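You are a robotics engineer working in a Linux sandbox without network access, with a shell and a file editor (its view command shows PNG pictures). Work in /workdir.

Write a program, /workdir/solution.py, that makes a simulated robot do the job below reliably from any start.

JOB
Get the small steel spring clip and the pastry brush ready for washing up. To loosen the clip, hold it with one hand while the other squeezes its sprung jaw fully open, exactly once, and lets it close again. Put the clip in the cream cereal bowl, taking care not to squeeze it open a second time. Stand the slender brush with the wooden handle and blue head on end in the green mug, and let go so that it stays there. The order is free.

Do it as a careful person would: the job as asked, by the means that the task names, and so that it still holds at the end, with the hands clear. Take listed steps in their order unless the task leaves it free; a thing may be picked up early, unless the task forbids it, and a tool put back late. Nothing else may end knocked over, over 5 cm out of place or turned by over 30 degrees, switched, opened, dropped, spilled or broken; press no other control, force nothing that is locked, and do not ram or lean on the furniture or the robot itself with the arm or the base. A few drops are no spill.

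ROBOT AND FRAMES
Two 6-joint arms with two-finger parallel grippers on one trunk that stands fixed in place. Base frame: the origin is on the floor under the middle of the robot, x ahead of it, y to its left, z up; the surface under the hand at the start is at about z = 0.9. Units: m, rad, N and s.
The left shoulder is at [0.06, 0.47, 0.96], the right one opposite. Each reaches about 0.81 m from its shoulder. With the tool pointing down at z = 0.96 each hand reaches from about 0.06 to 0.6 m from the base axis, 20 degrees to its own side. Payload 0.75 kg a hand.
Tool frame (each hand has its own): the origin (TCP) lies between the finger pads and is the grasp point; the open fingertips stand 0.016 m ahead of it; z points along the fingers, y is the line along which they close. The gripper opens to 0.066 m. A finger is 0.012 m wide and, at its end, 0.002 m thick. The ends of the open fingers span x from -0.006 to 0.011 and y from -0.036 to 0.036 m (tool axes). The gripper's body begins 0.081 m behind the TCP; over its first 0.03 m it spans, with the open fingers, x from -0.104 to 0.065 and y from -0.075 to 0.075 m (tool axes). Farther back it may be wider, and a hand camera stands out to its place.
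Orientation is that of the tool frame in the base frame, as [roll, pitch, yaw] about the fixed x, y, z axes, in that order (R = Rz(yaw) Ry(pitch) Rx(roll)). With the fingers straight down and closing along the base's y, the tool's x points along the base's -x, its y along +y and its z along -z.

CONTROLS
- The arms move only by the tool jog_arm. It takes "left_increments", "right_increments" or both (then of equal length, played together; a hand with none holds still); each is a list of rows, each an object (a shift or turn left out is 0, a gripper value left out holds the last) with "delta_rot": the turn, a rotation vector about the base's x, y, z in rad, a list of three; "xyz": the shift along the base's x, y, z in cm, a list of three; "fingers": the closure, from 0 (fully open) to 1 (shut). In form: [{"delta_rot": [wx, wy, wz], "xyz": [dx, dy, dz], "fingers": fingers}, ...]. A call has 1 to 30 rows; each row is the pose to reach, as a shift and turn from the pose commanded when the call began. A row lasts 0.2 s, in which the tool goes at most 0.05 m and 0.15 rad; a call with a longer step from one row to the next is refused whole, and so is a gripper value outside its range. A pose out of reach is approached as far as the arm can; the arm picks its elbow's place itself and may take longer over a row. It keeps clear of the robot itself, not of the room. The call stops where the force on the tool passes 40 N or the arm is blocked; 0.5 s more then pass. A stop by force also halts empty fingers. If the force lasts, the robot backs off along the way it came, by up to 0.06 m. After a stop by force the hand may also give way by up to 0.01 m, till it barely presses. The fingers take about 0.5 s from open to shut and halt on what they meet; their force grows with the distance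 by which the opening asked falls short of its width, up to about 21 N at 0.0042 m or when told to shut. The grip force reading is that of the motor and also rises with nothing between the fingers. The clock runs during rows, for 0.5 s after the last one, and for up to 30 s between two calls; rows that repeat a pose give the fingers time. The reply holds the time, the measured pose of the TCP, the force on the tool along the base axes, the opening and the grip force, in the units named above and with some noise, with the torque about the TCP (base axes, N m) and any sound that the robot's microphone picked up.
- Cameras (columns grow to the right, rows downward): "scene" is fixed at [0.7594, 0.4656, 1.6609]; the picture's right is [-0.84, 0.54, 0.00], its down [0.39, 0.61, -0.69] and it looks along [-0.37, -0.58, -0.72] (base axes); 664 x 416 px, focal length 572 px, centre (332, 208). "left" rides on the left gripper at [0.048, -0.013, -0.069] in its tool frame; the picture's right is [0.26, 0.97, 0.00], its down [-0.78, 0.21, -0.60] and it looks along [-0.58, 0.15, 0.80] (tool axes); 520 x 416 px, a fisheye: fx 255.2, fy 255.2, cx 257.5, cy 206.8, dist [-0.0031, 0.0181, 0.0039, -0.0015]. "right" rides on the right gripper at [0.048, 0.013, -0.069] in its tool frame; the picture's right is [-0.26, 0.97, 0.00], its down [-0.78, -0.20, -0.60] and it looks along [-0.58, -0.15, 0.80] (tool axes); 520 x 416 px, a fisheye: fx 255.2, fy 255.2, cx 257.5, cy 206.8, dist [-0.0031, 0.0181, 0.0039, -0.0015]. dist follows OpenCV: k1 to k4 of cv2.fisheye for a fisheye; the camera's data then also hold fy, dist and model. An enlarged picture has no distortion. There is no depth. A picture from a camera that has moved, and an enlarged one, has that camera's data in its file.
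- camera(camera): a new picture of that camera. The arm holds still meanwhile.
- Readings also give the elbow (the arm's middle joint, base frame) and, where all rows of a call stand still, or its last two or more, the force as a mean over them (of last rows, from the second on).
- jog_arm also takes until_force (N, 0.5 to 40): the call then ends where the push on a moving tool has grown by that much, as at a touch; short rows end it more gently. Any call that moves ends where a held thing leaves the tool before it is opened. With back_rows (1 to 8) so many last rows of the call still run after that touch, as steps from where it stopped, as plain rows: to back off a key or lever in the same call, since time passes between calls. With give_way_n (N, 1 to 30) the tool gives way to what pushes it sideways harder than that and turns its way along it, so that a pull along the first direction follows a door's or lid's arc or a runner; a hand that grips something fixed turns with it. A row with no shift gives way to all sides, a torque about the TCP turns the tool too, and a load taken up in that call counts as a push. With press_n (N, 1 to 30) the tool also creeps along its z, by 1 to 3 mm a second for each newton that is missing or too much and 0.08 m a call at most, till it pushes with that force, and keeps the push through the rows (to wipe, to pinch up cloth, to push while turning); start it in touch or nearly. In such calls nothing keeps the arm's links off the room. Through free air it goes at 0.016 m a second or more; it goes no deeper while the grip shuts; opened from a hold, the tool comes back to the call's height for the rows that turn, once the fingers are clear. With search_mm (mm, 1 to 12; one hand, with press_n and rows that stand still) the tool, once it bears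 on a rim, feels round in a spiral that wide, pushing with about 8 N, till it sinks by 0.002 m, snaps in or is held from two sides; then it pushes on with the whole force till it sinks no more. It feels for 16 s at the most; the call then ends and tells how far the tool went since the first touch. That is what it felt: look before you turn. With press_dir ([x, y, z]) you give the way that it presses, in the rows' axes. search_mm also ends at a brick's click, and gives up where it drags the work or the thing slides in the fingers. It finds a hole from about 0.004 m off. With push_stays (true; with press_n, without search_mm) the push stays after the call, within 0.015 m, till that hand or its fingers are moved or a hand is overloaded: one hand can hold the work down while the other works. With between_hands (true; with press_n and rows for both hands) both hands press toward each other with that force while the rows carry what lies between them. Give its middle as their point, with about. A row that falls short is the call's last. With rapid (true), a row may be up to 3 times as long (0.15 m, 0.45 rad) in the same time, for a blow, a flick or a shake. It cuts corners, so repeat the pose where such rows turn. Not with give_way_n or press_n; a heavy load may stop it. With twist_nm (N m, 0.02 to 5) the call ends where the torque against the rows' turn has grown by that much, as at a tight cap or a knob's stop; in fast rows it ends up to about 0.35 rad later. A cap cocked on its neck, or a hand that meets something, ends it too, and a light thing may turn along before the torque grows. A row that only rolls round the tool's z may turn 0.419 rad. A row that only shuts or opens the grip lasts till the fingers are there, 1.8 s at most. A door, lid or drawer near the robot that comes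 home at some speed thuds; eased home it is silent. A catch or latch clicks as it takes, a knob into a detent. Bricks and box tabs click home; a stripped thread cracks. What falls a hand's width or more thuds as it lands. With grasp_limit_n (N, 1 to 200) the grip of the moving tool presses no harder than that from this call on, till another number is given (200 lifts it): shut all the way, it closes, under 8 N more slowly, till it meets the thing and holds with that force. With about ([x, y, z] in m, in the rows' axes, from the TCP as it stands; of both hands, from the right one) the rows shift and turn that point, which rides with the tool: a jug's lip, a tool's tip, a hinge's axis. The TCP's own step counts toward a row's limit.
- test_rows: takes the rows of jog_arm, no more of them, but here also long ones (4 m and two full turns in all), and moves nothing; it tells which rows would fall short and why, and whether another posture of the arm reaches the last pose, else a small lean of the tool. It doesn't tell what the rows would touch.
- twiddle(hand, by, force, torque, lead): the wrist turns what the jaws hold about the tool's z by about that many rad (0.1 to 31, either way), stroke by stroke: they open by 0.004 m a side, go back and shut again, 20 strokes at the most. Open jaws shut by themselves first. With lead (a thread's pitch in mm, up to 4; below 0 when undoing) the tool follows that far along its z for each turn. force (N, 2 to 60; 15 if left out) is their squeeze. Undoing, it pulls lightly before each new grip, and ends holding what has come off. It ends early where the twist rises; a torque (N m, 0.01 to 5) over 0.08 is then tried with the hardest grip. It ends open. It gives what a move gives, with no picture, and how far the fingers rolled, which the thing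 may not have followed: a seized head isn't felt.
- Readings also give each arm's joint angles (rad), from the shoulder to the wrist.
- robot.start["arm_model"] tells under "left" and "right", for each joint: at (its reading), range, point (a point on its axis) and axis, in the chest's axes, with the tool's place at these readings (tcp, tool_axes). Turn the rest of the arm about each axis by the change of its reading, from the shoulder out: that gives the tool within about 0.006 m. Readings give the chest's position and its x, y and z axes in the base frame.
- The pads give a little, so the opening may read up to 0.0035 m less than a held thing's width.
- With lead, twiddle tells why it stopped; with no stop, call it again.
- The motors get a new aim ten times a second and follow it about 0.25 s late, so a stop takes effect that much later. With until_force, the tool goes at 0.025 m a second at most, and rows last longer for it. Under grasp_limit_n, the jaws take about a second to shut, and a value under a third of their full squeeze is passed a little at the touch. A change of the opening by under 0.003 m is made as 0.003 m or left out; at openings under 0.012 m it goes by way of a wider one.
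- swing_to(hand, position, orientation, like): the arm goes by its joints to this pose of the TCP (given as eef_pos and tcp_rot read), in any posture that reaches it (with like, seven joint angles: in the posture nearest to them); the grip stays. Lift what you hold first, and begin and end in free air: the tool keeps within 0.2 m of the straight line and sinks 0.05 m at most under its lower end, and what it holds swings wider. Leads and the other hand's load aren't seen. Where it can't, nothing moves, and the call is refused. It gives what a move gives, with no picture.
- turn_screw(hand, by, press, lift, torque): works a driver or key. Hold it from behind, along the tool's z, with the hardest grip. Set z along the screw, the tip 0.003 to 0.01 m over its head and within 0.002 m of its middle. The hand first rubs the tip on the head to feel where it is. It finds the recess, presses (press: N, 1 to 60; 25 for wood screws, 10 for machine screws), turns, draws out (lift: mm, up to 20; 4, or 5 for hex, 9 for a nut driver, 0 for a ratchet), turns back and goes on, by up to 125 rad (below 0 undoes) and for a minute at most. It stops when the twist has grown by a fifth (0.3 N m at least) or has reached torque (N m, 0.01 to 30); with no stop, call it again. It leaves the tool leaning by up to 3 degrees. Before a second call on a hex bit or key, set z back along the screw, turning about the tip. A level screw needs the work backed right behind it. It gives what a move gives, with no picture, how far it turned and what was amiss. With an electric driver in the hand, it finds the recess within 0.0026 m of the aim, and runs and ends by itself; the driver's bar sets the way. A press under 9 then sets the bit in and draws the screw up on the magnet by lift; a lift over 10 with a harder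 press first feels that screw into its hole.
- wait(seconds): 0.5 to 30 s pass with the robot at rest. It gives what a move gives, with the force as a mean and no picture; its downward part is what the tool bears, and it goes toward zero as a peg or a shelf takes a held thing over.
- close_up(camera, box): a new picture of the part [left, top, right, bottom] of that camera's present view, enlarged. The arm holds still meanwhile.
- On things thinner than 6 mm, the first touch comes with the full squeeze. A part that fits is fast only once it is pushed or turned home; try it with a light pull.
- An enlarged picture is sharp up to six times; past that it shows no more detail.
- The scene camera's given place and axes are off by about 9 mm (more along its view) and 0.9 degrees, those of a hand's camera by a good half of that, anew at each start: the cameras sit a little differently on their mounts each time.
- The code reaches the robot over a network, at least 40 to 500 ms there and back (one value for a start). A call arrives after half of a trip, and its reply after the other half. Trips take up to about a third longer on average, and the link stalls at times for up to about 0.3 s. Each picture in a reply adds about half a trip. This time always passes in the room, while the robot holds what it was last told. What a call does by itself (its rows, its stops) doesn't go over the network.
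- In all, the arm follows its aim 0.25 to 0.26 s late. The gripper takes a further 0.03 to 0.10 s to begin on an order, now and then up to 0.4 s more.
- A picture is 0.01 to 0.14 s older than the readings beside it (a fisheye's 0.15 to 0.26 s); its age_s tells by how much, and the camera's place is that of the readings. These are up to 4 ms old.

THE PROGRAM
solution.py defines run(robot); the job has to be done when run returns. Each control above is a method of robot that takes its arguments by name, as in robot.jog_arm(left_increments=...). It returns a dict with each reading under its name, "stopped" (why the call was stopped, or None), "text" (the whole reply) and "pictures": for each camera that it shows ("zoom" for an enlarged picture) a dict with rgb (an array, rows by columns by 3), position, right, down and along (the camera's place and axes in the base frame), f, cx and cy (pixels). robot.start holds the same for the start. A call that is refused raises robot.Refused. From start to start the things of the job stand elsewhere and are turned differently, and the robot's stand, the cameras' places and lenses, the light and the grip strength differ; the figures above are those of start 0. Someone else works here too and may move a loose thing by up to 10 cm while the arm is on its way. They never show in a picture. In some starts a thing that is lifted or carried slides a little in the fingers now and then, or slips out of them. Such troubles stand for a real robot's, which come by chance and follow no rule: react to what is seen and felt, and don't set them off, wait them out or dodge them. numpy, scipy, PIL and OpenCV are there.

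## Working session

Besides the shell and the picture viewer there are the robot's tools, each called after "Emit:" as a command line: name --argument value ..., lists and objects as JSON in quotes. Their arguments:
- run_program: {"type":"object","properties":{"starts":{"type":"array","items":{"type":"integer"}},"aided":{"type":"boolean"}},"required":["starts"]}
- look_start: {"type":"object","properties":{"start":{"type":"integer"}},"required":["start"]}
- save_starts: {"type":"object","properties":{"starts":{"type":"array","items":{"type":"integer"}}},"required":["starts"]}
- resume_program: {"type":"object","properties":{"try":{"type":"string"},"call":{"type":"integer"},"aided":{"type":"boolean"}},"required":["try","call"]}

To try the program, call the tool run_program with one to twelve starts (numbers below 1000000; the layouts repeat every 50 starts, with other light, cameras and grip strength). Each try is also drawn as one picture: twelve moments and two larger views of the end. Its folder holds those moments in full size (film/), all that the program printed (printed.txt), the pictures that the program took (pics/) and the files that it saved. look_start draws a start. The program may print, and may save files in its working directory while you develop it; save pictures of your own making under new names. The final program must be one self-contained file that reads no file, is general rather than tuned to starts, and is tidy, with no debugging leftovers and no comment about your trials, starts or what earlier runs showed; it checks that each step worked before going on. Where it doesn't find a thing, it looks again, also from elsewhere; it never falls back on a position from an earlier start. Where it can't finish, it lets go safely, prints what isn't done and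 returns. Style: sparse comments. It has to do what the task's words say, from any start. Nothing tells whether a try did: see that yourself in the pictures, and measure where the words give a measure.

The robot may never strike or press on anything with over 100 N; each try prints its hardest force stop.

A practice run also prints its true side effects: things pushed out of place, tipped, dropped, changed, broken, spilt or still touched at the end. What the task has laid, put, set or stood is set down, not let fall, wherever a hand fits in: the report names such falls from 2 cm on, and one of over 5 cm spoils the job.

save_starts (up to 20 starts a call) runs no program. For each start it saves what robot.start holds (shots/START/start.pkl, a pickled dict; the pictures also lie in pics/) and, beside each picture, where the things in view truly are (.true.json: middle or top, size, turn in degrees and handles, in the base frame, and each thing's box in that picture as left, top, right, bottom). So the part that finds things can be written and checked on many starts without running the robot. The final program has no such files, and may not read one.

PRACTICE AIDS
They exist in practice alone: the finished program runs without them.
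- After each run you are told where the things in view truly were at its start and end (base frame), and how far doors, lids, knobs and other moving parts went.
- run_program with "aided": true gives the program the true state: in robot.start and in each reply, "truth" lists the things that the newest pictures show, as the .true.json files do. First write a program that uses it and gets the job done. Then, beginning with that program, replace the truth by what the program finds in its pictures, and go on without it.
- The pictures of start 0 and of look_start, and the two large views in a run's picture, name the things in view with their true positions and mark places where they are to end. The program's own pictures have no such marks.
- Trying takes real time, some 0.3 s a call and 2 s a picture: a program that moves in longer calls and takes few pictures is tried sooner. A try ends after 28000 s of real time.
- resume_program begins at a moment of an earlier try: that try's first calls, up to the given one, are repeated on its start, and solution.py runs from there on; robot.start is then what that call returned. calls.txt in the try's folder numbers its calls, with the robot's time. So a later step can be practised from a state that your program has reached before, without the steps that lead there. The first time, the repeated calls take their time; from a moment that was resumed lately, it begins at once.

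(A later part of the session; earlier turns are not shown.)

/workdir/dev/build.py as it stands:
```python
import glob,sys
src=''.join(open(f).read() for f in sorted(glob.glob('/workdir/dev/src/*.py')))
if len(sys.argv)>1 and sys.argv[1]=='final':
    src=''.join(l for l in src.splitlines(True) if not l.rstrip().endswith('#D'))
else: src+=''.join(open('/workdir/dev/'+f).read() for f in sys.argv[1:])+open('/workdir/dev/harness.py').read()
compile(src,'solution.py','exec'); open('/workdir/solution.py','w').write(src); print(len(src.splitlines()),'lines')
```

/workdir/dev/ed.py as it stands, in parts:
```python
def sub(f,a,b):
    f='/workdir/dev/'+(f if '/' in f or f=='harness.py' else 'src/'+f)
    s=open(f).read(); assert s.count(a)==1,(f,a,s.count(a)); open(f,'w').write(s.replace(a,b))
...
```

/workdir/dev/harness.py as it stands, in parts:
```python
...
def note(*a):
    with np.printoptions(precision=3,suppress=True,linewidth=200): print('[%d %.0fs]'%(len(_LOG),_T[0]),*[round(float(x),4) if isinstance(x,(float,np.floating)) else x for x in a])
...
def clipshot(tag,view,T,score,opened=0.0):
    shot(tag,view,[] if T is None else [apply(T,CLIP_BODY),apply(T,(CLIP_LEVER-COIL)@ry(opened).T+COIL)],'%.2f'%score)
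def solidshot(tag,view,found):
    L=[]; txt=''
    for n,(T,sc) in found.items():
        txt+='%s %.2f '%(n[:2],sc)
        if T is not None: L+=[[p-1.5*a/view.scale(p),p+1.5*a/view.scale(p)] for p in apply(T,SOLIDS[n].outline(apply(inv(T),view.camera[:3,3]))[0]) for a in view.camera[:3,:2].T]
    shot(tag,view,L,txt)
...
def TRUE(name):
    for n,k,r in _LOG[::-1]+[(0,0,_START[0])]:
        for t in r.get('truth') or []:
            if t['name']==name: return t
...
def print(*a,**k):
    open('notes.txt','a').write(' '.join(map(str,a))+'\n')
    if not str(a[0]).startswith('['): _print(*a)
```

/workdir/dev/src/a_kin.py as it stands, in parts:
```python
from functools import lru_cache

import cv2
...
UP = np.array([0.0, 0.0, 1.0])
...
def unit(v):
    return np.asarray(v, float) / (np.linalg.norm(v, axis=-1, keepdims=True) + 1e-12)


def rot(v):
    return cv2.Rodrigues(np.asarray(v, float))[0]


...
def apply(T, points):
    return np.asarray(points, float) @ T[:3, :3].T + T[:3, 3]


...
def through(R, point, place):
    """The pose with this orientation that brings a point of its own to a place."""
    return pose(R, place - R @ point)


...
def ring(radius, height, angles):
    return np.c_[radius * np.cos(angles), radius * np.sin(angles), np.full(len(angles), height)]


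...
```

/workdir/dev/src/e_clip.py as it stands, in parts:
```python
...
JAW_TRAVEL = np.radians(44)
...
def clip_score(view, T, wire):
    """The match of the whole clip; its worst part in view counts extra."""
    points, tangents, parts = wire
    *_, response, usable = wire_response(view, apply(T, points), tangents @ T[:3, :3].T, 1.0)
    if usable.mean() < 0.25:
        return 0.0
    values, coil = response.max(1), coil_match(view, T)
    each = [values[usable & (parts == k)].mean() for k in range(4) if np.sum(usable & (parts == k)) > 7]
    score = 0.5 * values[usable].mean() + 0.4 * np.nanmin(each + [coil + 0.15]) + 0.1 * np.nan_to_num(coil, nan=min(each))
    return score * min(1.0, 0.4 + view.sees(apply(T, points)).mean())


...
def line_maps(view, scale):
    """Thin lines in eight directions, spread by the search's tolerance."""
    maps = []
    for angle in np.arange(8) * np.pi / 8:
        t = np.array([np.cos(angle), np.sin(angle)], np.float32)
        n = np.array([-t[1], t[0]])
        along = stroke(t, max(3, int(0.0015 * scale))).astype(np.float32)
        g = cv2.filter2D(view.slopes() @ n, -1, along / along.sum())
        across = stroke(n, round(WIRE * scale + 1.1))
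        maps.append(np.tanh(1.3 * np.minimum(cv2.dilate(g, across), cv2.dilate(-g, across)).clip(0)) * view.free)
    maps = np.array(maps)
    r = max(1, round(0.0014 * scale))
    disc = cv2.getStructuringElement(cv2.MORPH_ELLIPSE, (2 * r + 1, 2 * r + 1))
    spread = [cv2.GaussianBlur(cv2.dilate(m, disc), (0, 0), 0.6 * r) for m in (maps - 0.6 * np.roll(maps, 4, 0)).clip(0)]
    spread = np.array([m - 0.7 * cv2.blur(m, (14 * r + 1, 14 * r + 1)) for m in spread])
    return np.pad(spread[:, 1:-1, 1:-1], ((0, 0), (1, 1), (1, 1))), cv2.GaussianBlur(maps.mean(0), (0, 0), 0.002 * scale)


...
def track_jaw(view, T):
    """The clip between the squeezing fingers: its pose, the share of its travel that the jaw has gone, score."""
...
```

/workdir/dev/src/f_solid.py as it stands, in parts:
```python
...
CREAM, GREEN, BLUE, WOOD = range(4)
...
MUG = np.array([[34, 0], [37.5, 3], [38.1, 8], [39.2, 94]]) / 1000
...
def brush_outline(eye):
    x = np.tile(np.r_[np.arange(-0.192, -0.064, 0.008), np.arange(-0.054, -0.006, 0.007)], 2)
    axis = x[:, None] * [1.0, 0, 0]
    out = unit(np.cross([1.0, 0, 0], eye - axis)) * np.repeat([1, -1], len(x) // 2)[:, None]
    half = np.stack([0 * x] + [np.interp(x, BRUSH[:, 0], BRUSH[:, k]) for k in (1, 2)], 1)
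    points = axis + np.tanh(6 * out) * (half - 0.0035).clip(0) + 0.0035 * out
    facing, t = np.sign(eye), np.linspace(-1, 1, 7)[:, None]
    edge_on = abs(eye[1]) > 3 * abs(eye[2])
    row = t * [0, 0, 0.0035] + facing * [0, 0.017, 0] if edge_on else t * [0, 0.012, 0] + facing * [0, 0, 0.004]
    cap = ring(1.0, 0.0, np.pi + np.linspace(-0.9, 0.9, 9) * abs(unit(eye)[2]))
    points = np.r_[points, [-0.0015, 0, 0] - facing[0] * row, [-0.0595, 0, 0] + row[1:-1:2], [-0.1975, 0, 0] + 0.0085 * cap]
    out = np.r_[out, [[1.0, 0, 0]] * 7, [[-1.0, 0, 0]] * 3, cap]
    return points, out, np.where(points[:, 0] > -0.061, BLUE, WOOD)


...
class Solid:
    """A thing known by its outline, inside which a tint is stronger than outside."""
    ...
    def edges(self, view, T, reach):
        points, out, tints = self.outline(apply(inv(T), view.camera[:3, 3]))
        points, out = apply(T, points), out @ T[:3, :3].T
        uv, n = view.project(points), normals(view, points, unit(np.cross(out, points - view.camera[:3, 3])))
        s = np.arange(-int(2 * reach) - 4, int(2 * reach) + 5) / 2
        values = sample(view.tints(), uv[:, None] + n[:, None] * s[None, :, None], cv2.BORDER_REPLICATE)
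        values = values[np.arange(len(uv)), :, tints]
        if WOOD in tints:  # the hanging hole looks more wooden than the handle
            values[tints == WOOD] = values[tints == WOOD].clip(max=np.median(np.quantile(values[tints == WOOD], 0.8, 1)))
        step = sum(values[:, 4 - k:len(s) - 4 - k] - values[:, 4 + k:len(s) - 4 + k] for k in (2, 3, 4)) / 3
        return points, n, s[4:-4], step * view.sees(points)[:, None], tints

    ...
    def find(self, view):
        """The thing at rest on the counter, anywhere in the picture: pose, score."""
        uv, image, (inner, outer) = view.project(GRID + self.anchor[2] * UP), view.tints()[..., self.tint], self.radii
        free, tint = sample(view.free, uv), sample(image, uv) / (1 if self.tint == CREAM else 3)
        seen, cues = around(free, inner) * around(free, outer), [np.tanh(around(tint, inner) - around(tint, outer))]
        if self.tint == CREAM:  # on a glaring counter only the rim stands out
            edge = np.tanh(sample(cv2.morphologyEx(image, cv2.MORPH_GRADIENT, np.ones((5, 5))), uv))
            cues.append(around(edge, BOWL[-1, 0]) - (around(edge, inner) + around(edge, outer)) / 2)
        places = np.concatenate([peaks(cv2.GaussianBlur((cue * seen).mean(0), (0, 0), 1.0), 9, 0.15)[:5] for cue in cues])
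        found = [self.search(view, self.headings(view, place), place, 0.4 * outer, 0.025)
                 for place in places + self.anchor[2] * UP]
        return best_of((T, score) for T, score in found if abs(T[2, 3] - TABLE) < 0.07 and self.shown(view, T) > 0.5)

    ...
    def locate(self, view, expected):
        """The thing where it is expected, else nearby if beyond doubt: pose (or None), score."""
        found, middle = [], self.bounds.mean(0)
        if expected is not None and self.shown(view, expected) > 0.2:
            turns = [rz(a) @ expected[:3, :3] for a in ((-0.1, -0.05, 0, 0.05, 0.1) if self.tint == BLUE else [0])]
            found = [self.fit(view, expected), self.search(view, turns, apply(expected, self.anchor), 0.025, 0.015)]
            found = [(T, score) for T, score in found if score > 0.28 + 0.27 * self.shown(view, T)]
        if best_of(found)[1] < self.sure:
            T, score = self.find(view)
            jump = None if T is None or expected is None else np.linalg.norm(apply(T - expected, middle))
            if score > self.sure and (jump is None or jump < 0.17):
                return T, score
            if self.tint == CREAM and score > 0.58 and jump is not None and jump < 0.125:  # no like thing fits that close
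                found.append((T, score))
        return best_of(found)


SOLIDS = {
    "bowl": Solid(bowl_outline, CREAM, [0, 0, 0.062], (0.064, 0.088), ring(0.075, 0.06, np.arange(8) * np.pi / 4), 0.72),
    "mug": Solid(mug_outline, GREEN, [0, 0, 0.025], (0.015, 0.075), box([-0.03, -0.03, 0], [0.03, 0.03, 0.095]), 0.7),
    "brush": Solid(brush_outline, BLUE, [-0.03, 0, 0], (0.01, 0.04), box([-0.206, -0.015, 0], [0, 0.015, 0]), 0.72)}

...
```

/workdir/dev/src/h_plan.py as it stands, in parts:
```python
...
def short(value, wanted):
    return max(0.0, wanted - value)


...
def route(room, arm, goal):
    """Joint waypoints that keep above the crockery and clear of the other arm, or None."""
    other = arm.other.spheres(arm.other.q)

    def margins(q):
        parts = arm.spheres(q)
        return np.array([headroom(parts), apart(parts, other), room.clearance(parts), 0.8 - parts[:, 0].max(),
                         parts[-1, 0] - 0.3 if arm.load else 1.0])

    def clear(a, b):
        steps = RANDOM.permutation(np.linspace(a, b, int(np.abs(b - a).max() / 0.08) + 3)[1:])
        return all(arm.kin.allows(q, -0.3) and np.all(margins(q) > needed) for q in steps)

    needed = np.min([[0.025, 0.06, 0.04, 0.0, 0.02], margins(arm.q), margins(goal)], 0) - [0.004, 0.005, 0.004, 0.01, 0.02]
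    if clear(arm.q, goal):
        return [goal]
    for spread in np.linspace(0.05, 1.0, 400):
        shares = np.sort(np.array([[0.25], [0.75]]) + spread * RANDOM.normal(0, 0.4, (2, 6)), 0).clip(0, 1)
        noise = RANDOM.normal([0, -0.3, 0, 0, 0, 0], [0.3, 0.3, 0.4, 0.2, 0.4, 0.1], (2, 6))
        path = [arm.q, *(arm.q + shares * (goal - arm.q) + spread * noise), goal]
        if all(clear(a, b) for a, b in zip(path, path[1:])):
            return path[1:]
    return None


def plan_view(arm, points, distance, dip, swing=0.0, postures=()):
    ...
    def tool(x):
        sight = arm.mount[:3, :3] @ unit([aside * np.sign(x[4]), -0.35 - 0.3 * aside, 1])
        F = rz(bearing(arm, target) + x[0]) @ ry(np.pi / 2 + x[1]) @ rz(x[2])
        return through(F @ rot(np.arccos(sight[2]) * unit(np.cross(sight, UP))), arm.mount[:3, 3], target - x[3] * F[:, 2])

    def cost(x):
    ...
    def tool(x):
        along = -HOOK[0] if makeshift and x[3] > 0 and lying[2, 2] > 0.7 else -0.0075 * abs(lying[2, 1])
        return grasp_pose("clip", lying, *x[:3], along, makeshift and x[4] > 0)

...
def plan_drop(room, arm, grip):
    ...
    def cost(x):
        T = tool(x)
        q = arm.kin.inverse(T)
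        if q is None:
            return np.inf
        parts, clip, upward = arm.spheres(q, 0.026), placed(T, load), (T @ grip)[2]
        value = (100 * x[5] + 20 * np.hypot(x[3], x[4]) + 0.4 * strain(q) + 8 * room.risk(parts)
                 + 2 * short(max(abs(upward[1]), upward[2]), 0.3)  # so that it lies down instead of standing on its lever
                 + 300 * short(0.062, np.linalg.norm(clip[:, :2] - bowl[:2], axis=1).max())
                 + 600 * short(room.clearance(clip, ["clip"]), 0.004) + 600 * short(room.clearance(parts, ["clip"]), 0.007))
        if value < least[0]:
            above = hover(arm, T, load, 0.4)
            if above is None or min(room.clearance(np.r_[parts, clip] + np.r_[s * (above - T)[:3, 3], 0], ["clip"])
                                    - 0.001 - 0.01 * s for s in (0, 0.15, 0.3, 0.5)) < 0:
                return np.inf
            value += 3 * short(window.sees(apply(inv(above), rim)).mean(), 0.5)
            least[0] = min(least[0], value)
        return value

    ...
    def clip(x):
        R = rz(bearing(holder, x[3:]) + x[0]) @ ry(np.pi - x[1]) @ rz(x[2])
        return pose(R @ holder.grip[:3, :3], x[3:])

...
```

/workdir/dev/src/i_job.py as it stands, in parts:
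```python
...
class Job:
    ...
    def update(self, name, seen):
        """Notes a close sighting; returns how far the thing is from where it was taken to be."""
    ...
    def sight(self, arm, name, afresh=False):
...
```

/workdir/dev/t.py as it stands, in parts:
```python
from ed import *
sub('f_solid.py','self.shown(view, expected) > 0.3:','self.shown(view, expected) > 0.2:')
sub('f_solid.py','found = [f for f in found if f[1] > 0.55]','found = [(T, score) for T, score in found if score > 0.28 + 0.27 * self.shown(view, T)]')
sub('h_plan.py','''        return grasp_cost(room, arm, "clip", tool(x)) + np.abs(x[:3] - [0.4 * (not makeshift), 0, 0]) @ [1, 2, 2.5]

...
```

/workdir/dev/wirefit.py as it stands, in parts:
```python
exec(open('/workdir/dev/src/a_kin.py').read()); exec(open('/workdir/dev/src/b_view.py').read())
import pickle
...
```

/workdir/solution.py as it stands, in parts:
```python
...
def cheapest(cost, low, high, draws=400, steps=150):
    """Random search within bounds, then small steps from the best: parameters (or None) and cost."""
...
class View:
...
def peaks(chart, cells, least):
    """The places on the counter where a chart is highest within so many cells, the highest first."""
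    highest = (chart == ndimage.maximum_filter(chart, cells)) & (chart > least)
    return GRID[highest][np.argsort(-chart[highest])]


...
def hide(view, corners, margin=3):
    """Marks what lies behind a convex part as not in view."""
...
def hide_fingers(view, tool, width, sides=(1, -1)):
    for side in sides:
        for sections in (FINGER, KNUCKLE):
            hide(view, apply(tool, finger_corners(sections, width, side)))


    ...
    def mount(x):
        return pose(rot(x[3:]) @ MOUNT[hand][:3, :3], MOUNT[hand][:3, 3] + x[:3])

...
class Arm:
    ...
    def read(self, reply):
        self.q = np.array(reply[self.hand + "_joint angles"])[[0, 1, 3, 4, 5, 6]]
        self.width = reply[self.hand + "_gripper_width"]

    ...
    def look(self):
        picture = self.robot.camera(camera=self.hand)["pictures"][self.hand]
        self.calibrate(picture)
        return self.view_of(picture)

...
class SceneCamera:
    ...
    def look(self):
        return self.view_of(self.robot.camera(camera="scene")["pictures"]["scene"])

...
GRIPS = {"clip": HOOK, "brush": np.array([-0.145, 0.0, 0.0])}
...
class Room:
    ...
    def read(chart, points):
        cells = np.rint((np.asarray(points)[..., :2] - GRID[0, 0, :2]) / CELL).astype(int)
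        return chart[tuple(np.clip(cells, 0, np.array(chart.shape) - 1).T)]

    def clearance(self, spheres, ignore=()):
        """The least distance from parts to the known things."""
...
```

```bash
cd /workdir/dev; sed -n 1,300p src/i_job.py
```

```text
# ------------------------------------------------------------------ the job

LOOKOUTS = [(0.45, 0.15, 0.0), (0.45, -0.15, 0.0), (0.36, 0.32, 0.5), (0.36, -0.32, -0.5), (0.58, 0.05, 0.6),
            (0.58, -0.05, -0.6), (0.6, 0.3, -0.5), (0.6, -0.3, 0.5), (0.3, 0.01, 0.0)]  # x, y, swing
CLIP_LIKELY, CLIP_SURE, BRUSH_LIKELY = 0.33, 0.4, 0.45  # match scores


def behind(T, distance):
    return T @ pose(p=[0, 0, -distance])


class Job:
    def __init__(self, robot):
        self.robot, self.room, self.scene = robot, Room(), SceneCamera(robot)
        self.arms = left, right = Arm(robot, "left"), Arm(robot, "right")
        left.other, right.other = right, left
        self.things = self.room.things
        self.missed = {name: [] for name in [*BODIES, *WALLS]}  # where each thing was expected in vain
        self.offsets = []  # of each sighting from the one before
        self.squeezed = self.in_bowl = self.in_mug = False
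        self.witness = None  # the hand that watches the mug, once the brush may be in it
        self.patience = 0

    def holder(self):
        return next((arm for arm in self.arms if arm.load), None)

    # ---- moving about

    def travel(self, arm, T):
        arm.withdraw()
        goal = None if T is None else arm.kin.inverse(T, 0)
        if goal is None:
            raise Setback("the %s arm cannot reach its next pose" % arm.hand)
        arm.move(lambda: route(self.room, arm, goal), 0.7 if arm.load else 1.0)

    def park(self, arm):
        T = pose(ry(np.pi), [0.28, 0.45 * SIDE[arm.hand], 1.17])
        if gap(arm.tool, T)[0] > 0.03:
            self.travel(arm, T)

    def face(self, arm, *view):
        self.travel(arm, plan_view(arm, *view))
        if not arm.load:
            arm.release(OPENING)

    # ---- looking

    def solids(self, view):
        lifted = self.witness or any(arm.load == "brush" for arm in self.arms)
        found = {name: SOLIDS[name].locate(view, self.things.get(name)) for name in (WALLS if lifted else SOLIDS)}
        solidshot('solids', view, found)  #D
        return {name: T for name, (T, _) in found.items() if T is not None}

    def take_in(self, view, found):
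        """Notes where things stand. A hand's view from afar is inexact, and only counts if it brings news."""
        for name, T in found.items():
            T, middle = at_rest(name, view.grounded(T)), SOLIDS[name].bounds.mean(0)
            far = 0.0 if view.tool is None else np.linalg.norm(apply(T, middle) - view.tool[:3, 3])
            offset = apply(T - self.things[name], middle) if name in self.things else None
            if offset is None or far < 0.22 or np.linalg.norm(offset) > 0.15 * far:
                self.things[name] = T
            if offset is not None:
                self.offsets.append(offset * [1, 1, 0])

    def first_look(self):
        """Takes in the counter from three sides; what the hands see corrects the scene camera's place."""
        view = self.scene.look()
        self.take_in(view, self.solids(view))
        for lookout in LOOKOUTS[1::-1]:
            self.attempt(self.survey, lookout)
        if len(self.offsets) > 2:
            view.camera = self.scene.lens.camera = shifted(view.camera, 0.7 * np.median(self.offsets, 0))
        self.take_in(view, self.solids(view))
        self.room.chart(view)
        note('first', 1e3 * np.array(self.offsets), {n: T[:3, 3] for n, T in self.things.items()})  #D

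    def survey(self, lookout=None):
        """Takes in the counter with the scene camera, or with a hand that looks at a place."""
        eye = self.scene
        if lookout:
            eye = self.holder() or self.arms[int(lookout[1] < 0)]
            self.park(eye.other)
            self.face(eye, ring(0.1, TABLE, np.arange(6)) + [*lookout[:2], 0], 0.36, 0.95, lookout[2])
        view = eye.look()
        found = self.solids(view)
        correction = eye.level(view, found) if lookout else np.eye(4)
        self.take_in(view, {name: correction @ T for name, T in found.items()})
        self.room.chart(view)
        note('survey', lookout, {n: self.things[n][:3, 3] for n in found}, lookout and np.degrees(rotvec(eye.kin.skew)))  #D
        return eye, view

    def search(self, name, lookout):
        eye, view = self.survey(lookout)
        found = []
        for place in tangles(view)[:5] if name == "clip" else []:
            close = eye.zoom(place, 0.075)
            T, score = find_clip(close)
            clipshot('spot', close, T, score)  #D
            if score > CLIP_LIKELY:
                T = at_rest("clip", close.grounded(T))
                hemmed = 1 - self.room.read(self.room.bare, apply(T, CLIP_MIDDLE) + ring(0.06, 0, np.arange(19))).mean()
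                vain = sum(gap(T, miss)[0] < 0.06 for miss in self.missed["clip"])
                found.append((T, score - 0.1 * hemmed - 0.06 * vain))
                note('spot', score, hemmed, vain, T[:3, 3])  #D
            if best_of(found)[1] > CLIP_SURE:
                break
        if best_of(found)[1] > CLIP_LIKELY:
            self.things["clip"] = best_of(found)[0]

    def need(self, name):
        """Looks from one place after another until it is known where a thing is."""
        for lookout in [None] + [(*miss[:2, 3], 0.0) for miss in self.missed[name][-1:]] + LOOKOUTS:
            if name in self.things:
                break
            if lookout in LOOKOUTS and self.holder():
                self.lay(self.holder(), self.arms)
            self.attempt(self.search, name, lookout)
        if name not in self.things:
            self.patience -= 5
            raise Setback("the %s is nowhere to be seen" % name)
        self.room.refresh()

    def update(self, name, seen):
        """Notes a close sighting; returns how far the thing is from where it was taken to be."""
        expected = self.things.pop(name)
        if seen is None:
            self.missed[name].append(expected)
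            raise Setback("the %s is not where it was" % name)
        self.things[name] = at_rest(name, seen)
        points = BODIES[name][:, :3] if name in BODIES else np.zeros((1, 3))
        note('update', name, 1e3 * (apply(self.things[name], GRIPS.get(name, UP * 0)) - apply(expected, GRIPS.get(name, UP * 0))), np.degrees(rotvec(seen[:3, :3] @ expected[:3, :3].T)))  #D
        return np.linalg.norm(apply(self.things[name], points) - apply(expected, points), axis=1).max()

    def sight(self, arm, name, afresh=False):
        if name in SOLIDS:
            view = arm.look()
            T, score = SOLIDS[name].locate(view, self.things[name])
            solidshot('sight', view, {name: (T, score)})  #D
            return self.update(name, T)
        view = arm.zoom(apply(self.things[name], CLIP_CORNERS), 0.035 if afresh else 0.01)
        T, score = find_clip(view) if afresh else track_clip(view, self.things[name], 0.009, 0.1, UP)
        clipshot('sight', view, T, score)  #D
        return self.update(name, T if score > CLIP_LIKELY else None)

    def check_grip(self, arm):
        """Sees how the load sits in the fingers; returns how far it has slid."""
        body, before = BODIES[arm.load][:, :3], arm.grip
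        view = arm.zoom(apply(arm.tool @ before, body), 0.015) if arm.load == "clip" else arm.look()
        view.camera = arm.mount
        track, least = (track_held_clip, CLIP_LIKELY) if arm.load == "clip" else (track_held_brush, BRUSH_LIKELY)
        T, score = track(view, before)
        clipshot('held', view, T, score) if arm.load == 'clip' else solidshot('hbrush', view, {'brush': (T, score)})  #D
        if score > least:
            arm.grip = between(before, T, 0.6 if gap(before, T)[1] < 0.14 else 1.0)
        note('grip', score, arm.width, 1e3 * apply(arm.grip, HOOK), np.degrees(rotvec(arm.grip[:3, :3] @ ry(np.pi)))) if arm.load == 'clip' else note('bgrip', score, T is not None and (1e3 * apply(T - before, GRIPS['brush']), np.degrees(rotvec(T[:3, :3] @ before[:3, :3].T)))); note('name', "'name'", before[:3].round(5).tolist())  #D
        return np.linalg.norm(apply(arm.grip - before, body), axis=1).max()

    # ---- taking and laying down

    def take(self, name, plan, takers):
        """Picks a thing up as the next step needs it, else in any way that lets it be moved."""
        for arms, makeshift, limit in ((takers, False, 3.0), (self.arms, True, np.inf)):
            T, cost, arm = min((plan(self.room, arm, makeshift) + (arm,) for arm in arms), key=lambda found: found[1])
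            note('take', name, makeshift, arm.hand, cost)  #D
            if cost < limit:
                return self.pick(arm, name, inv(T) @ self.things[name])
        self.missed[name].append(self.things.pop(name))
        raise Setback("no hand can get at the %s" % name)

    def pick(self, arm, name, grip):
        self.park(arm.other)
        self.travel(arm, hover(arm, self.things[name] @ inv(grip), spare=0.35))
        arm.release(OPENING)
        view = arm.look()
        self.take_in(view, {other: T for other, T in self.solids(view).items() if other != name})
        for height, tolerance in ((0.04, 0.06), (0.014, 0.02), (0.0, 0.014)):
            moved = self.sight(arm, name, afresh=arm.way_out is None)
            T = self.things[name] @ inv(grip)
            if moved > tolerance or grasp_cost(self.room, arm, name, T, 0.2) == np.inf:
                raise Setback("the %s lies otherwise than expected" % name)
            above = hover(arm, T, spare=0.1)
            if arm.way_out is None:
                arm.go(above)
                arm.set_width(GAPE[name])
            arm.way_out = above
            if height:
                arm.go(between(T, above, height / (above - T)[2, 3]), 0.3, 0.002 + height / 20)
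        if grip_height(name, self.things[name]) < 0.02:
            arm.touch_down(T)
        else:
            arm.go(T, 0.25, 0.002)
        arm.set_width(0.0)
        note('closed', arm.width)  #D
        if not 0.006 < arm.width < 0.027:
            arm.release(GAPE[name])
            raise Setback("the fingers missed the %s" % name)
        lying = self.things.pop(name)
        arm.load, arm.grip, arm.mishaps = name, seated(name, inv(arm.tool) @ lying), 0
        arm.floor = apply(lying, GRIPS[name])[2] - grip_height(name, lying)
        arm.withdraw()

    def lower(self, arm, T, height):
        if T is None:
            raise Setback("there is no free place on the counter")
        self.park(arm.other)
        self.travel(arm, hover(arm, T))
        arm.way_out = arm.tool
        arm.go(shifted(T, height * UP), 0.3, 0.003)

    def lay(self, arm, takers=()):
        name, T = arm.load, plan_lay(self.room, arm, arm.load, arm.grip, takers)
        self.lower(arm, T, 0.015)
        arm.touch_down(shifted(T, 0.002 * UP))
        self.things[name], self.witness = at_rest(name, arm.tool @ arm.grip), None
        arm.release(GAPE[name])
        arm.withdraw()

    def empty(self, arm):
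        """Opens shut fingers just above the counter, since a wire may still be caught between them."""
        grip = inv(grasp_pose("clip", np.eye(4), 0.0))
        self.lower(arm, plan_lay(self.room, arm, "clip", grip, self.arms), 0.03)
        arm.release(GAPE["clip"])
        arm.withdraw()

    def reaching(self, name, reach):
        """The arms that get to a vessel; the nearer one in any case."""
        distances = [np.linalg.norm(self.things[name][:3, 3] - arm.kin.shoulder) for arm in self.arms]
        return [arm for arm, d in zip(self.arms, distances) if d <= max(reach, min(distances))]

    # ---- the clip

    def clip_step(self):
        self.need("bowl")
        arm, takers = self.holder(), self.reaching("bowl", 0.77)
        if arm is None:
            self.in_bowl = self.squeezed and "clip" not in self.things and self.clip_in_bowl()
            if not self.in_bowl:
                self.need("clip")
                self.take("clip", plan_clip_grasp, takers)
            return
        self.park(arm.other)
        self.check_grip(arm)
        plan = plan_drop(self.room, arm, arm.grip)[0] if self.squeezed else plan_meeting(self.room, arm)
        if plan is None:
            self.lay(arm, takers)
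        elif self.squeezed:
            self.put_in_bowl(arm, plan)
        else:
            self.squeeze(arm.other, self.meet(arm, *plan), plan[1])

    def meet(self, holder, clip, side):
        """Brings the other hand's fingers around lever and stem; returns the clip's pose as that hand sees it."""
        arm, (ready, width) = holder.other, pinch(0, side, 0.002)
        self.travel(holder, clip @ inv(holder.grip))
        self.check_grip(holder)
        note('room', side, pinch_room(holder.grip, side))  #D
        if pinch_room(holder.grip, side) < 0:
            raise Setback("the clip has slid in the fingers")
        clip = holder.tool @ holder.grip
        arm.release(OPENING)
        self.travel(arm, behind(clip @ ready, 0.07))
        for distance, doubt in ((0.035, 0.033), (0.0, 0.009), (0.0, 0.006)):
            view = arm.zoom(apply(clip, CLIP_CORNERS), doubt + 0.003)
            seen, score = track_clip(view, clip, doubt, 0.2, clip[:3, 1], 0.015, upto=0.04)
            if seen is not None:
                hide_fingers(view, seen @ inv(holder.grip), holder.width)
                seen, score = polish_clip(view, seen, clip_wire(0.0015), 0.008, depth=0.12)
            clipshot('meet', view, seen, score)  #D
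            if score < CLIP_SURE - 0.03 * holder.mishaps:
                raise Setback("the %s hand does not see the clip" % arm.hand)
            note('meet', score, 1e3 * apply(inv(clip) @ seen, COIL) - 1e3 * COIL, np.degrees(rotvec(clip[:3, :3].T @ seen[:3, :3])))  #D
            clip = seen
            if arm.way_out is None:
                arm.set_width(width + 0.014)
                arm.go(behind(clip @ ready, 0.06))
            arm.way_out = behind(clip @ ready, 0.075)
            arm.go(behind(clip @ ready, distance), 0.3, 0.002)
        return clip

    def squeeze(self, arm, clip, side):
        def close_to(share, extra):
            T, width = pinch(share, side)
            q = arm.kin.inverse(clip @ T, -0.3)
            arm.follow([arm.q if q is None else q], 0.3, [max(0.0, width + extra)])
            note('close', share, width, arm.width, arm.other.width, 1e3 * (arm.tool - clip @ T)[:3, 3])  #D

        def opened():
            view = arm.zoom(apply(clip, CLIP_CORNERS), 0.008)
            T, share, score = track_jaw(view, clip)
            clipshot('jaw%.2f' % share, view, T, score, share * JAW_TRAVEL); note('jaw', share, score, (TRUE('clip jaw') or {}).get('now'))  #D
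            return share

        shares, seen = [0.0], []
        try:
            for step in range(1, 7):
                shares.append(step / 6)
                close_to(shares[-1], -0.002)
                if step in (3, 5):
```

```bash
cd /workdir/dev; sed -n 300,520p src/i_job.py
```

```text
                if step in (3, 5):
                    seen.append(opened())
                if step == 3 and seen[0] < 0.1:
                    raise Setback("the fingers missed the lever")
            arm.set_width(0.0)
            seen.append(opened())
            note('full', arm.width)  #D
            self.squeezed = 0.0105 < arm.width < 0.018 or max(seen) > 0.8
        finally:
            for share in shares[-2::-1]:
                close_to(share, 0.0 if share else 0.014)
            arm.release(pinch(0, side)[1] + 0.014)
        arm.withdraw()
        if not self.squeezed:
            raise Setback("the jaw did not open fully")

    def put_in_bowl(self, arm, T):
        above = hover(arm, T, placed(arm.grip, BODIES["clip"]), 0.4)
        bowl = self.things["bowl"][:3, 3]
        self.travel(arm, above)
        for share, tolerance in ((0.5, 0.04), (1.0, 0.015)):
            if self.sight(arm, "bowl") > tolerance:
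                raise Setback("the bowl stands otherwise than expected")
            if self.check_grip(arm) > 0.008:
                raise Setback("the clip has slid in the fingers")
            shift = self.things["bowl"][:3, 3] - bowl
            if arm.line(shifted(above, shift), shifted(T, shift)) is None:
                raise Setback("the bowl is farther than expected")
            if arm.way_out is None:
                arm.go(shifted(above, shift))
            arm.way_out = shifted(above, shift)
            arm.go(shifted(between(above, T, share), shift), 0.3, 0.005 * share, 2)
        note('drop', apply(arm.tool @ arm.grip, CLIP_MIDDLE) - self.things['bowl'][:3, 3]); self.scene.zoom(T[:3, 3], 0.1); note(TRUE('wire hanging clip'))  #D
        arm.release(0.026)
        arm.withdraw()

    def clip_in_bowl(self):
        arm = min(self.arms, key=lambda arm: gap(arm.tool, self.things["bowl"])[0])
        self.park(arm.other)
        for swing in (0.0, 0.7, -0.7):
            inside = apply(self.things["bowl"], ring(0.055, 0.025, np.arange(6)))
            self.face(arm, inside, 0.24, 1.1, swing)
            self.sight(arm, "bowl")
            view = arm.zoom(inside, 0.015)
            T, score = find_clip(view, self.things["bowl"][2, 3] + 0.012)
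            clipshot('inbowl', view, T, score)  #D
            if score > CLIP_LIKELY - 0.06 and np.linalg.norm(apply(T, CLIP_MIDDLE) - inside.mean(0)) < 0.06:
                return True
        return False

    # ---- the brush

    def brush_step(self):
        self.need("mug")
        arm = self.holder()
        if arm is None:
            self.in_mug = self.witness is not None and self.brush_in_mug(self.witness)
            if not self.in_mug:
                self.need("brush")
                self.take("brush", plan_brush_grasp, self.arms)
            return
        self.check_grip(arm)
        stance = plan_stand(self.room, arm, arm.grip)
        if stance is None:
            self.lay(arm, self.reaching("mug", 0.0))
        else:
            self.stand_in_mug(arm, stance)

    def close_mug(self, eye):
        view = eye.zoom(apply(self.things["mug"], SOLIDS["mug"].bounds), 0.06 if eye is self.scene else 0.03)
        T, score = SOLIDS["mug"].locate(view, self.things["mug"])
        solidshot('mug', view, {'mug': (T, score)})  #D
        return None if T is None else at_rest("mug", T)

    def hanging(self, eye, arm, slide):
        """One camera's sight of the held brush, which may have turned in the fingers:
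        its pose from the mug, the line of sight and the score."""
        mug, solid = self.close_mug(eye), SOLIDS["brush"]
        if mug is None:
            return None, None, 0.0
        expected = mug @ inv(self.things["mug"]) @ arm.tool @ arm.grip
        view = eye.zoom(apply(expected, solid.bounds), 0.03 + 0.05 * slide)
        turns = [rot(b * view.camera[:3, 2]) @ expected[:3, :3] @ ry(a)
                 for a in np.linspace(-slide, slide, 2 * int(slide / 0.07) + 1) for b in (-0.04, 0, 0.04)]
        T, score = solid.search(view, turns, apply(expected, GRIPS["brush"]), 0.04, 0.015, 0.02, GRIPS["brush"])
        hide_fingers(view, through(arm.tool[:3, :3], apply(arm.grip, GRIPS["brush"]), apply(T, GRIPS["brush"])), arm.width)
        T, score = best_of([(T, score), solid.fit(view, T, 0.01)])
        solidshot('watch', view, {'brush': (T, score)})  #D
        return inv(mug) @ T, unit(T[:3, 3] - view.camera[:3, 3]), score

    def watch(self, arm):
        """Brings the brush's grip and the mug's place into line with what the other hand and the scene camera see."""
        def adopt(seen):
            self.things["mug"] = pose(p=apply(arm.tool @ arm.grip - seen, GRIPS["brush"]))
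            arm.grip = inv(arm.tool) @ self.things["mug"] @ seen

        before, (seen, ray, score) = (self.things["mug"], arm.grip), self.hanging(arm.other, arm, 0.6)
        if score > 0.25:
            note('watch', 1e3 * seen[:3, 3], np.degrees(rotvec((arm.tool @ arm.grip)[:3, :3].T @ seen[:3, :3])), brush_truth())  #D
            adopt(seen)
            second, other_ray, other_score = self.hanging(self.scene, arm, 0.15)
            if other_score > BRUSH_LIKELY:
                across, miss = np.cross(ray, other_ray), np.cross((second - seen)[:3, 3], other_ray)
                further = across @ miss / (across @ across + 0.15)
                note('scene', 1e3 * further, 1e3 * np.linalg.norm(miss - further * across), 1e3 * (seen[:3, 3] + further * ray))  #D
                if np.linalg.norm(miss - further * across) < 0.008 and abs(further) < 0.025:
                    return adopt(shifted(seen, further * ray))
        if score < BRUSH_LIKELY:
            self.things["mug"], arm.grip = before
            raise Setback("the %s hand does not see the brush" % arm.other.hand)

    def face_mug(self, eye, swing, postures=()):
        column = np.concatenate([ring(0.035, z, np.arange(6)) for z in np.arange(0, 0.34, 0.04)])
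        self.face(eye, apply(self.things["mug"], column), 0.28, 0.35, -swing * SIDE[eye.hand], postures)

    def stand_in_mug(self, arm, stance):
        def aim(height):
            return stand_pose(self.room, arm, arm.grip, *stance, height)

        eye = arm.other
        postures = [arm.kin.inverse(T, 0) for T in (aim(OVER_MUG), aim(MUG_FLOOR), behind(aim(MUG_FLOOR), 0.07))]
        self.park(eye)
        self.witness = eye
        self.travel(arm, aim(OVER_MUG + 0.015))
        self.face_mug(eye, RANDOM.uniform(0.3, 0.8), postures)
        view = eye.look()
        eye.level(view, self.solids(view))
        for _ in range(5):
            if self.sight(eye, "mug") > 0.05:
                raise Setback("the mug stands otherwise than expected")
            sighted = self.things["mug"]
            self.watch(arm)
            if gap(arm.tool, aim(OVER_MUG - 0.008))[0] < 0.007 and gap(arm.tool, aim(0))[1] < 0.08:
                break
            arm.go(aim(OVER_MUG - 0.008), 0.3, 0.003)
        else:
            raise Setback("the brush does not come to rest over the mug")
        arm.way_out = aim(OVER_MUG - 0.008)
        arm.go(aim(OVER_MUG - 0.018), 0.3, 0.003, 1)
        arm.go(aim(MUG_FLOOR), 0.3)
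        self.scene.zoom(sighted[:3, 3] + 0.1 * UP, 0.13); note('low', brush_truth())  #D
        self.things["mug"] = sighted
        if self.sight(eye, "mug") > 0.02:
            raise Setback("the mug has moved")
        self.things["brush"] = arm.tool @ arm.grip
        arm.release(0.045)
        arm.way_out = behind(arm.tool, 0.07)
        self.park(arm)

    def handle_in_mug(self, eye):
        """The pose of the brush, if this camera sees its handle rise out of the mug."""
        mug = self.close_mug(eye)
        if mug is None:
            return None
        view = eye.zoom(apply(mug, box([-0.07, -0.07, 0.07], [0.07, 0.07, 0.2])), 0.03)
        hide(view, apply(mug, np.concatenate([ring(r, z, np.arange(0, 6.2, 0.4)) for r, z in ((0.055, -0.05), MUG[-1])])), 0)
        leans = np.array([rz(a) @ ry(lean) for a in np.arange(0, 6.2, 0.2) for lean in (0.25, 0.4, 0.55)])
        T, score = best_of(SOLIDS["brush"].search(view, leans @ rz(spin) @ ry(np.pi / 2), apply(mug, 0.037 * UP),
                                                  0.02, 0.015, 0.06) for spin in (0.0, 0.5, -0.5, 1.1, -1.1))
        solidshot('stood', view, {'brush': (T, score)}); note('stood', score, 1e3 * (T - mug)[:3, 3], T[:3, 0], brush_truth())  #D
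        return shifted(T, (self.things["mug"] - T)[:3, 3]) if score > 0.55 and gap(T, mug)[0] < 0.12 else None

    def brush_in_mug(self, eye):
        """Takes two sightings, since from one side a brush behind the mug can look the same."""
        self.park(eye.other)
        seen = [self.handle_in_mug(self.scene)]
        for swing in (None, 0.1, 0.9, 0.45):
            if swing:
                self.face_mug(eye, swing)
            seen = [T for T in seen + [self.handle_in_mug(eye)] if T is not None]
            if seen:
                self.things["brush"] = seen[-1]
            if len(seen) > 1:
                return True
        self.witness = None
        self.things.pop("brush", None)
        return False

    # ---- the whole

    def attempt(self, step, *arguments):
        try:
            step(*arguments)
            return True
        except (Setback, self.robot.Refused) as trouble:
            print("Setback: %s." % trouble)
            return False

    def persist(self, step, done):
        self.patience = 24
        while not done() and self.patience > 0:
            self.patience -= 1
            if not self.attempt(step):
                for arm in sorted(self.arms, key=lambda arm: bool(arm.load)):
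                    self.attempt(arm.withdraw)
                    arm.mishaps += 1
                    if arm.load and arm.mishaps > 4:
                        self.attempt(self.check_grip, arm)
                        self.attempt(self.lay, arm, self.arms)
                    if not arm.load and arm.width < SHUT:
                        self.attempt(self.empty, arm)
        for _ in range(3):
            if self.holder():
                self.attempt(self.lay, self.holder())

    def run(self):
        self.first_look()
        self.persist(self.clip_step, lambda: self.in_bowl)
        if not self.holder():
            self.persist(self.brush_step, lambda: self.in_mug)
        for arm in self.arms:
            self.attempt(self.park, arm)
        missing = [text for text, done in (("squeezing the clip", self.squeezed), ("the clip in the bowl", self.in_bowl),
                                           ("the brush in the mug", self.in_mug)) if not done]
        print("Not done: %s." % ", ".join(missing) if missing else "Done.")


def run(robot):
    Job(robot).run()
```

```bash
cd /workdir/dev; cp -r src src_bak5; cat ed.py; cat > /tmp/e1.py <<'EOF'
from ed import *
sub('a_kin.py','from functools import lru_cache\n','''"""Squeezes the spring clip open once, lays it in the bowl and stands the pastry brush in the mug.

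Things are found by fitting their shapes to the pictures, and a hand looks again just before it acts.
"""
from functools import lru_cache
''')
sub('e_clip.py','''    score = 0.5 * values[usable].mean() + 0.4 * np.nanmin(each + [coil + 0.15]) + 0.1 * np.nan_to_num(coil, nan=min(each))
''','''    worst = np.nanmin(each + [coil + 0.15])
    score = 0.5 * values[usable].mean() + 0.4 * worst + 0.1 * np.nan_to_num(coil, nan=min(each))
''')
sub('e_clip.py','''    spread = [cv2.GaussianBlur(cv2.dilate(m, disc), (0, 0), 0.6 * r) for m in (maps - 0.6 * np.roll(maps, 4, 0)).clip(0)]
''','''    distinct = (maps - 0.6 * np.roll(maps, 4, 0)).clip(0)
    spread = [cv2.GaussianBlur(cv2.dilate(m, disc), (0, 0), 0.6 * r) for m in distinct]
''')
sub('e_clip.py','''    return np.pad(spread[:, 1:-1, 1:-1], ((0, 0), (1, 1), (1, 1))), cv2.GaussianBlur(maps.mean(0), (0, 0), 0.002 * scale)
''','''    busy = cv2.GaussianBlur(maps.mean(0), (0, 0), 0.002 * scale)
    return np.pad(spread[:, 1:-1, 1:-1], ((0, 0), (1, 1), (1, 1))), busy
''')
sub('f_solid.py','''    points = np.r_[points, [-0.0015, 0, 0] - facing[0] * row, [-0.0595, 0, 0] + row[1:-1:2], [-0.1975, 0, 0] + 0.0085 * cap]
''','''    points = np.r_[points, [-0.0015, 0, 0] - facing[0] * row, [-0.0595, 0, 0] + row[1:-1:2],
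                   [-0.1975, 0, 0] + 0.0085 * cap]
''')
sub('f_solid.py','''            values[tints == WOOD] = values[tints == WOOD].clip(max=np.median(np.quantile(values[tints == WOOD], 0.8, 1)))
''','''            wood = values[tints == WOOD]
            values[tints == WOOD] = wood.clip(max=np.median(np.quantile(wood, 0.8, 1)))
''')
sub('f_solid.py','''        places = np.concatenate([peaks(cv2.GaussianBlur((cue * seen).mean(0), (0, 0), 1.0), 9, 0.15)[:5] for cue in cues])
''','''        charts = [cv2.GaussianBlur((cue * seen).mean(0), (0, 0), 1.0) for cue in cues]
        places = np.concatenate([peaks(chart, 9, 0.15)[:5] for chart in charts])
''')
sub('f_solid.py','''            if self.tint == CREAM and score > 0.58 and jump is not None and jump < 0.125:  # no like thing fits that close
                found.append((T, score))
''','''            if self.tint == CREAM and score > 0.58 and jump is not None and jump < 0.125:
                found.append((T, score))  # there is no room for a second dish that close
''')
sub('f_solid.py','''    "bowl": Solid(bowl_outline, CREAM, [0, 0, 0.062], (0.064, 0.088), ring(0.075, 0.06, np.arange(8) * np.pi / 4), 0.72),
''','''    "bowl": Solid(bowl_outline, CREAM, [0, 0, 0.062], (0.064, 0.088),
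                  ring(0.075, 0.06, np.arange(8) * np.pi / 4), 0.72),
''')
sub('h_plan.py','''    needed = np.min([[0.025, 0.06, 0.04, 0.0, 0.02], margins(arm.q), margins(goal)], 0) - [0.004, 0.005, 0.004, 0.01, 0.02]
''','''    wanted, slack = [0.025, 0.06, 0.04, 0.0, 0.02], [0.004, 0.005, 0.004, 0.01, 0.02]
    needed = np.min([wanted, margins(arm.q), margins(goal)], 0) - slack
''')
sub('h_plan.py','''        return through(F @ rot(np.arccos(sight[2]) * unit(np.cross(sight, UP))), arm.mount[:3, 3], target - x[3] * F[:, 2])
''','''        R = F @ rot(np.arccos(sight[2]) * unit(np.cross(sight, UP)))
        return through(R, arm.mount[:3, 3], target - x[3] * F[:, 2])
''')
sub('h_plan.py','''                 + 2 * short(max(abs(upward[1]), upward[2]), 0.3)  # so that it lies down instead of standing on its lever
''','''                 + 2 * short(max(abs(upward[1]), upward[2]), 0.3)  # so that it doesn't stand on its lever
''')
sub('h_plan.py','''                 + 600 * short(room.clearance(clip, ["clip"]), 0.004) + 600 * short(room.clearance(parts, ["clip"]), 0.007))
''','''                 + 600 * short(room.clearance(clip, ["clip"]), 0.004)
                 + 600 * short(room.clearance(parts, ["clip"]), 0.007))
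''')
sub('i_job.py','''        hide_fingers(view, through(arm.tool[:3, :3], apply(arm.grip, GRIPS["brush"]), apply(T, GRIPS["brush"])), arm.width)
''','''        hand = through(arm.tool[:3, :3], apply(arm.grip, GRIPS["brush"]), apply(T, GRIPS["brush"]))
        hide_fingers(view, hand, arm.width)
''')
sub('i_job.py','''        hide(view, apply(mug, np.concatenate([ring(r, z, np.arange(0, 6.2, 0.4)) for r, z in ((0.055, -0.05), MUG[-1])])), 0)
''','''        below_rim = np.concatenate([ring(r, z, np.arange(0, 6.2, 0.4)) for r, z in ((0.055, -0.05), MUG[-1])])
        hide(view, apply(mug, below_rim), 0)
''')
sub('i_job.py','''        missing = [text for text, done in (("squeezing the clip", self.squeezed), ("the clip in the bowl", self.in_bowl),
                                           ("the brush in the mug", self.in_mug)) if not done]
''','''        parts = {"squeezing the clip": self.squeezed, "the clip in the bowl": self.in_bowl,
                 "the brush in the mug": self.in_mug}
        missing = [part for part, done in parts.items() if not done]
''')
sub('i_job.py','''            view = arm.look()
            T, score = SOLIDS[name].locate(view, self.things[name])
            solidshot('sight', view, {name: (T, score)})  #D
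            return self.update(name, T)
''','''            view = arm.look()
            T, _ = SOLIDS[name].locate(view, self.things[name])
            solidshot('sight', view, {name: (T, _)})  #D
            return self.update(name, T)
''')
sub('i_job.py','''        T, score = SOLIDS["mug"].locate(view, self.things["mug"])
        solidshot('mug', view, {'mug': (T, score)})  #D
''','''        T, _ = SOLIDS["mug"].locate(view, self.things["mug"])
        solidshot('mug', view, {'mug': (T, _)})  #D
''')
sub('i_job.py','''            T, share, score = track_jaw(view, clip)
            clipshot('jaw%.2f' % share, view, T, score, share * JAW_TRAVEL); note('jaw', share, score, (TRUE('clip jaw') or {}).get('now'))  #D
            return share
''','''            T, share, score = track_jaw(view, clip); clipshot('jaw%.2f' % share, view, T, score, share * JAW_TRAVEL); note('jaw', share, score, (TRUE('clip jaw') or {}).get('now')); return share  #D
            return track_jaw(view, clip)[1]
''')
EOF
PYTHONPATH=. python /tmp/e1.py; python - <<'EOF'
import glob,re
# uniform blank lines between the sections
fs=sorted(glob.glob('/workdir/dev/src/*.py'))
for i,f in enumerate(fs):
    s=open(f).read().strip('\n')+'\n'
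    if i: s='\n\n'+s
    open(f,'w').write(s)
EOF
python build.py final; awk 'length>120' ../solution.py; grep -n 'note(\|shot(\|TRUE\|truth\|open(' ../solution.py; python - <<'EOF'
import ast,collections,builtins
src=open('/workdir/solution.py').read(); t=ast.parse(src)
loads=collections.Counter()
for n in ast.walk(t):
    if isinstance(n,ast.Name) and isinstance(n.ctx,ast.Load): loads[n.id]+=1
    if isinstance(n,ast.Attribute) and isinstance(n.ctx,ast.Load): loads[n.attr]+=1
for n in ast.walk(t):
    if isinstance(n,(ast.FunctionDef,ast.ClassDef)) and not loads[n.name]: print('unused def',n.name)
    if isinstance(n,ast.Attribute) and isinstance(n.ctx,ast.Store) and not loads[n.attr]: print('unused attr',n.attr)
for n in t.body:
    if isinstance(n,ast.Assign):
        for m in ast.walk(n):
            if isinstance(m,ast.Name) and isinstance(m.ctx,ast.Store) and not loads[m.id]: print('unused global',m.id)
for f in ast.walk(t):
    if isinstance(f,ast.FunctionDef):
        st={m.id for m in ast.walk(f) if isinstance(m,ast.Name) and isinstance(m.ctx,ast.Store)}|{a.arg for a in f.args.args}
        ld={m.id for m in ast.walk(f) if isinstance(m,ast.Name) and isinstance(m.ctx,ast.Load)}
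        u=st-ld-{'_','self'}
        if u: print(f.name,u)
EOF
```

```text
def sub(f,a,b):
    f='/workdir/dev/'+(f if '/' in f or f=='harness.py' else 'src/'+f)
    s=open(f).read(); assert s.count(a)==1,(f,a,s.count(a)); open(f,'w').write(s.replace(a,b))
def block(f,a,b,new):
    f='/workdir/dev/src/'+f; s=open(f).read(); assert s.count(a)==1,(f,a,s.count(a)); i=s.index(a); j=len(s) if b is None else s.index(b,i+1); open(f,'w').write(s[:i]+new+s[j:])
1887 lines
    x, _ = cheapest(cost, [-1.3, max(0.15, dip - 0.7), -3, 0.8 * distance, -1], [1.3, dip + 0.4, 3, 1.8 * distance, 1], 500)
unused def __init__
unused def __init__
unused def __init__
unused def __init__
unused def __init__
unused def __init__
unused def __init__
```

```bash
cd /workdir/dev; cat > /tmp/e1.py <<'EOF'
from ed import *
sub('h_plan.py','''    x, _ = cheapest(cost, [-1.3, max(0.15, dip - 0.7), -3, 0.8 * distance, -1], [1.3, dip + 0.4, 3, 1.8 * distance, 1], 500)
''','''    low, high = [-1.3, max(0.15, dip - 0.7), -3, 0.8 * distance, -1], [1.3, dip + 0.4, 3, 1.8 * distance, 1]
    x, _ = cheapest(cost, low, high, 500)
''')
EOF
PYTHONPATH=. python /tmp/e1.py; python build.py final; awk 'length>120' ../solution.py; grep -n '#' ../solution.py
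```

```text
1888 lines
18:GRID = np.dstack(list(np.mgrid[0.12:0.9:CELL, -0.75:0.75:CELL, TABLE:TABLE + 0.5]))  # the counter's plane
26:# ---------------------------------------------------------------- geometry
121:# -------------------------------------------------------------- kinematics
138:        self.skew = np.eye(3)  # turns the hand from how it is read to how it is seen to stand
169:        folded = 0.65 * np.cos(q[4]) + 0.76 * np.sin(q[4]) * np.cos(q[5])  # the hand's bracket against the forearm
174:# ---------------------------------------------------------------- pictures
307:# ------------------------------------------------------ the hand and its camera
310:TIP = np.array([0.0025, 0.0, 0.016])  # the middle of the fingertips in the tool frame
314:# Cross sections of a finger: z, half width, inner and outer face.
408:# -------------------------------------------------------------------- arms
410:PLAY = np.array([0.004, 0.028, 0.010, 0.005, 0.004, 0.004])  # the command that friction swallows at a reversal, rad
420:        self.load, self.grip = None, None  # what is held, and its pose in the tool frame
421:        self.mishaps = 0  # setbacks since the load was taken
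422:        self.way_out = None  # a pose in free air, while the hand is close to something
423:        self.floor = TABLE  # the counter's height, as this hand last saw it
641:# ---------------------------------------------------------- seeing the clip
642:# The clip's frame, as it rests lever up: origin under the coil, x toward the hook, z up.
655:RESTS = [np.eye(3), rx(1.511), rx(-1.611), ry(-0.864) @ rx(2.94)]  # lever up, on either side, and on the lever
852:# ------------------------------------------- seeing the bowl, the mug and the brush
853:# A vessel's frame stands under its middle. The brush's lies at the bristles' end, x pointing out, y across.
856:BOWL = np.array([[33, 0], [33, 5], [46, 12], [57, 23], [66, 36], [72, 51], [75, 66.5]]) / 1000  # radius, height
859:                  [-60, 17.3, 5.5], [0, 17.8, 4.5]]) / 1000  # place, half width, half thickness
934:        if WOOD in tints:  # the hanging hole looks more wooden than the handle
969:        if self.tint == CREAM:  # on a glaring counter only the rim stands out
994:                found.append((T, score))  # there is no room for a second dish that close
1016:# ---------------------------------------------------------------- the room
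1023:# The middle of each vessel's wall, as radius and height; the mug's handle may be on any side.
1030:STEMS = {"clip": unit([1.0, 0.0, 0.147]), "brush": unit([-1.0, 0.0, 0.0])}  # toward the end that is gripped
1031:CLUTTER = TABLE + 0.115  # above the crockery
1121:# ---------------------------------------------------------------- planning
1123:GAPE = {"clip": 0.030, "brush": 0.040}  # the fingers' opening around each thing
1259:                 + 2 * short(max(abs(upward[1]), upward[2]), 0.3)  # so that it doesn't stand on its lever
1308:        if pinch_room(holder.grip, side) < 0.002 or holder.grip[0, 0] > 0:  # cramped, or hidden from the holding hand
1397:# ------------------------------------------------------------------ the job
1400:            (0.58, -0.05, -0.6), (0.6, 0.3, -0.5), (0.6, -0.3, 0.5), (0.3, 0.01, 0.0)]  # x, y, swing
1401:CLIP_LIKELY, CLIP_SURE, BRUSH_LIKELY = 0.33, 0.4, 0.45  # match scores
1414:        self.missed = {name: [] for name in [*BODIES, *WALLS]}  # where each thing was expected in vain
1415:        self.offsets = []  # of each sighting from the one before
1417:        self.witness = None  # the hand that watches the mug, once the brush may be in it
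1423:    # ---- moving about
1442:    # ---- looking
1544:    # ---- taking and laying down
1614:    # ---- the clip
1723:    # ---- the brush
1847:    # ---- the whole
```

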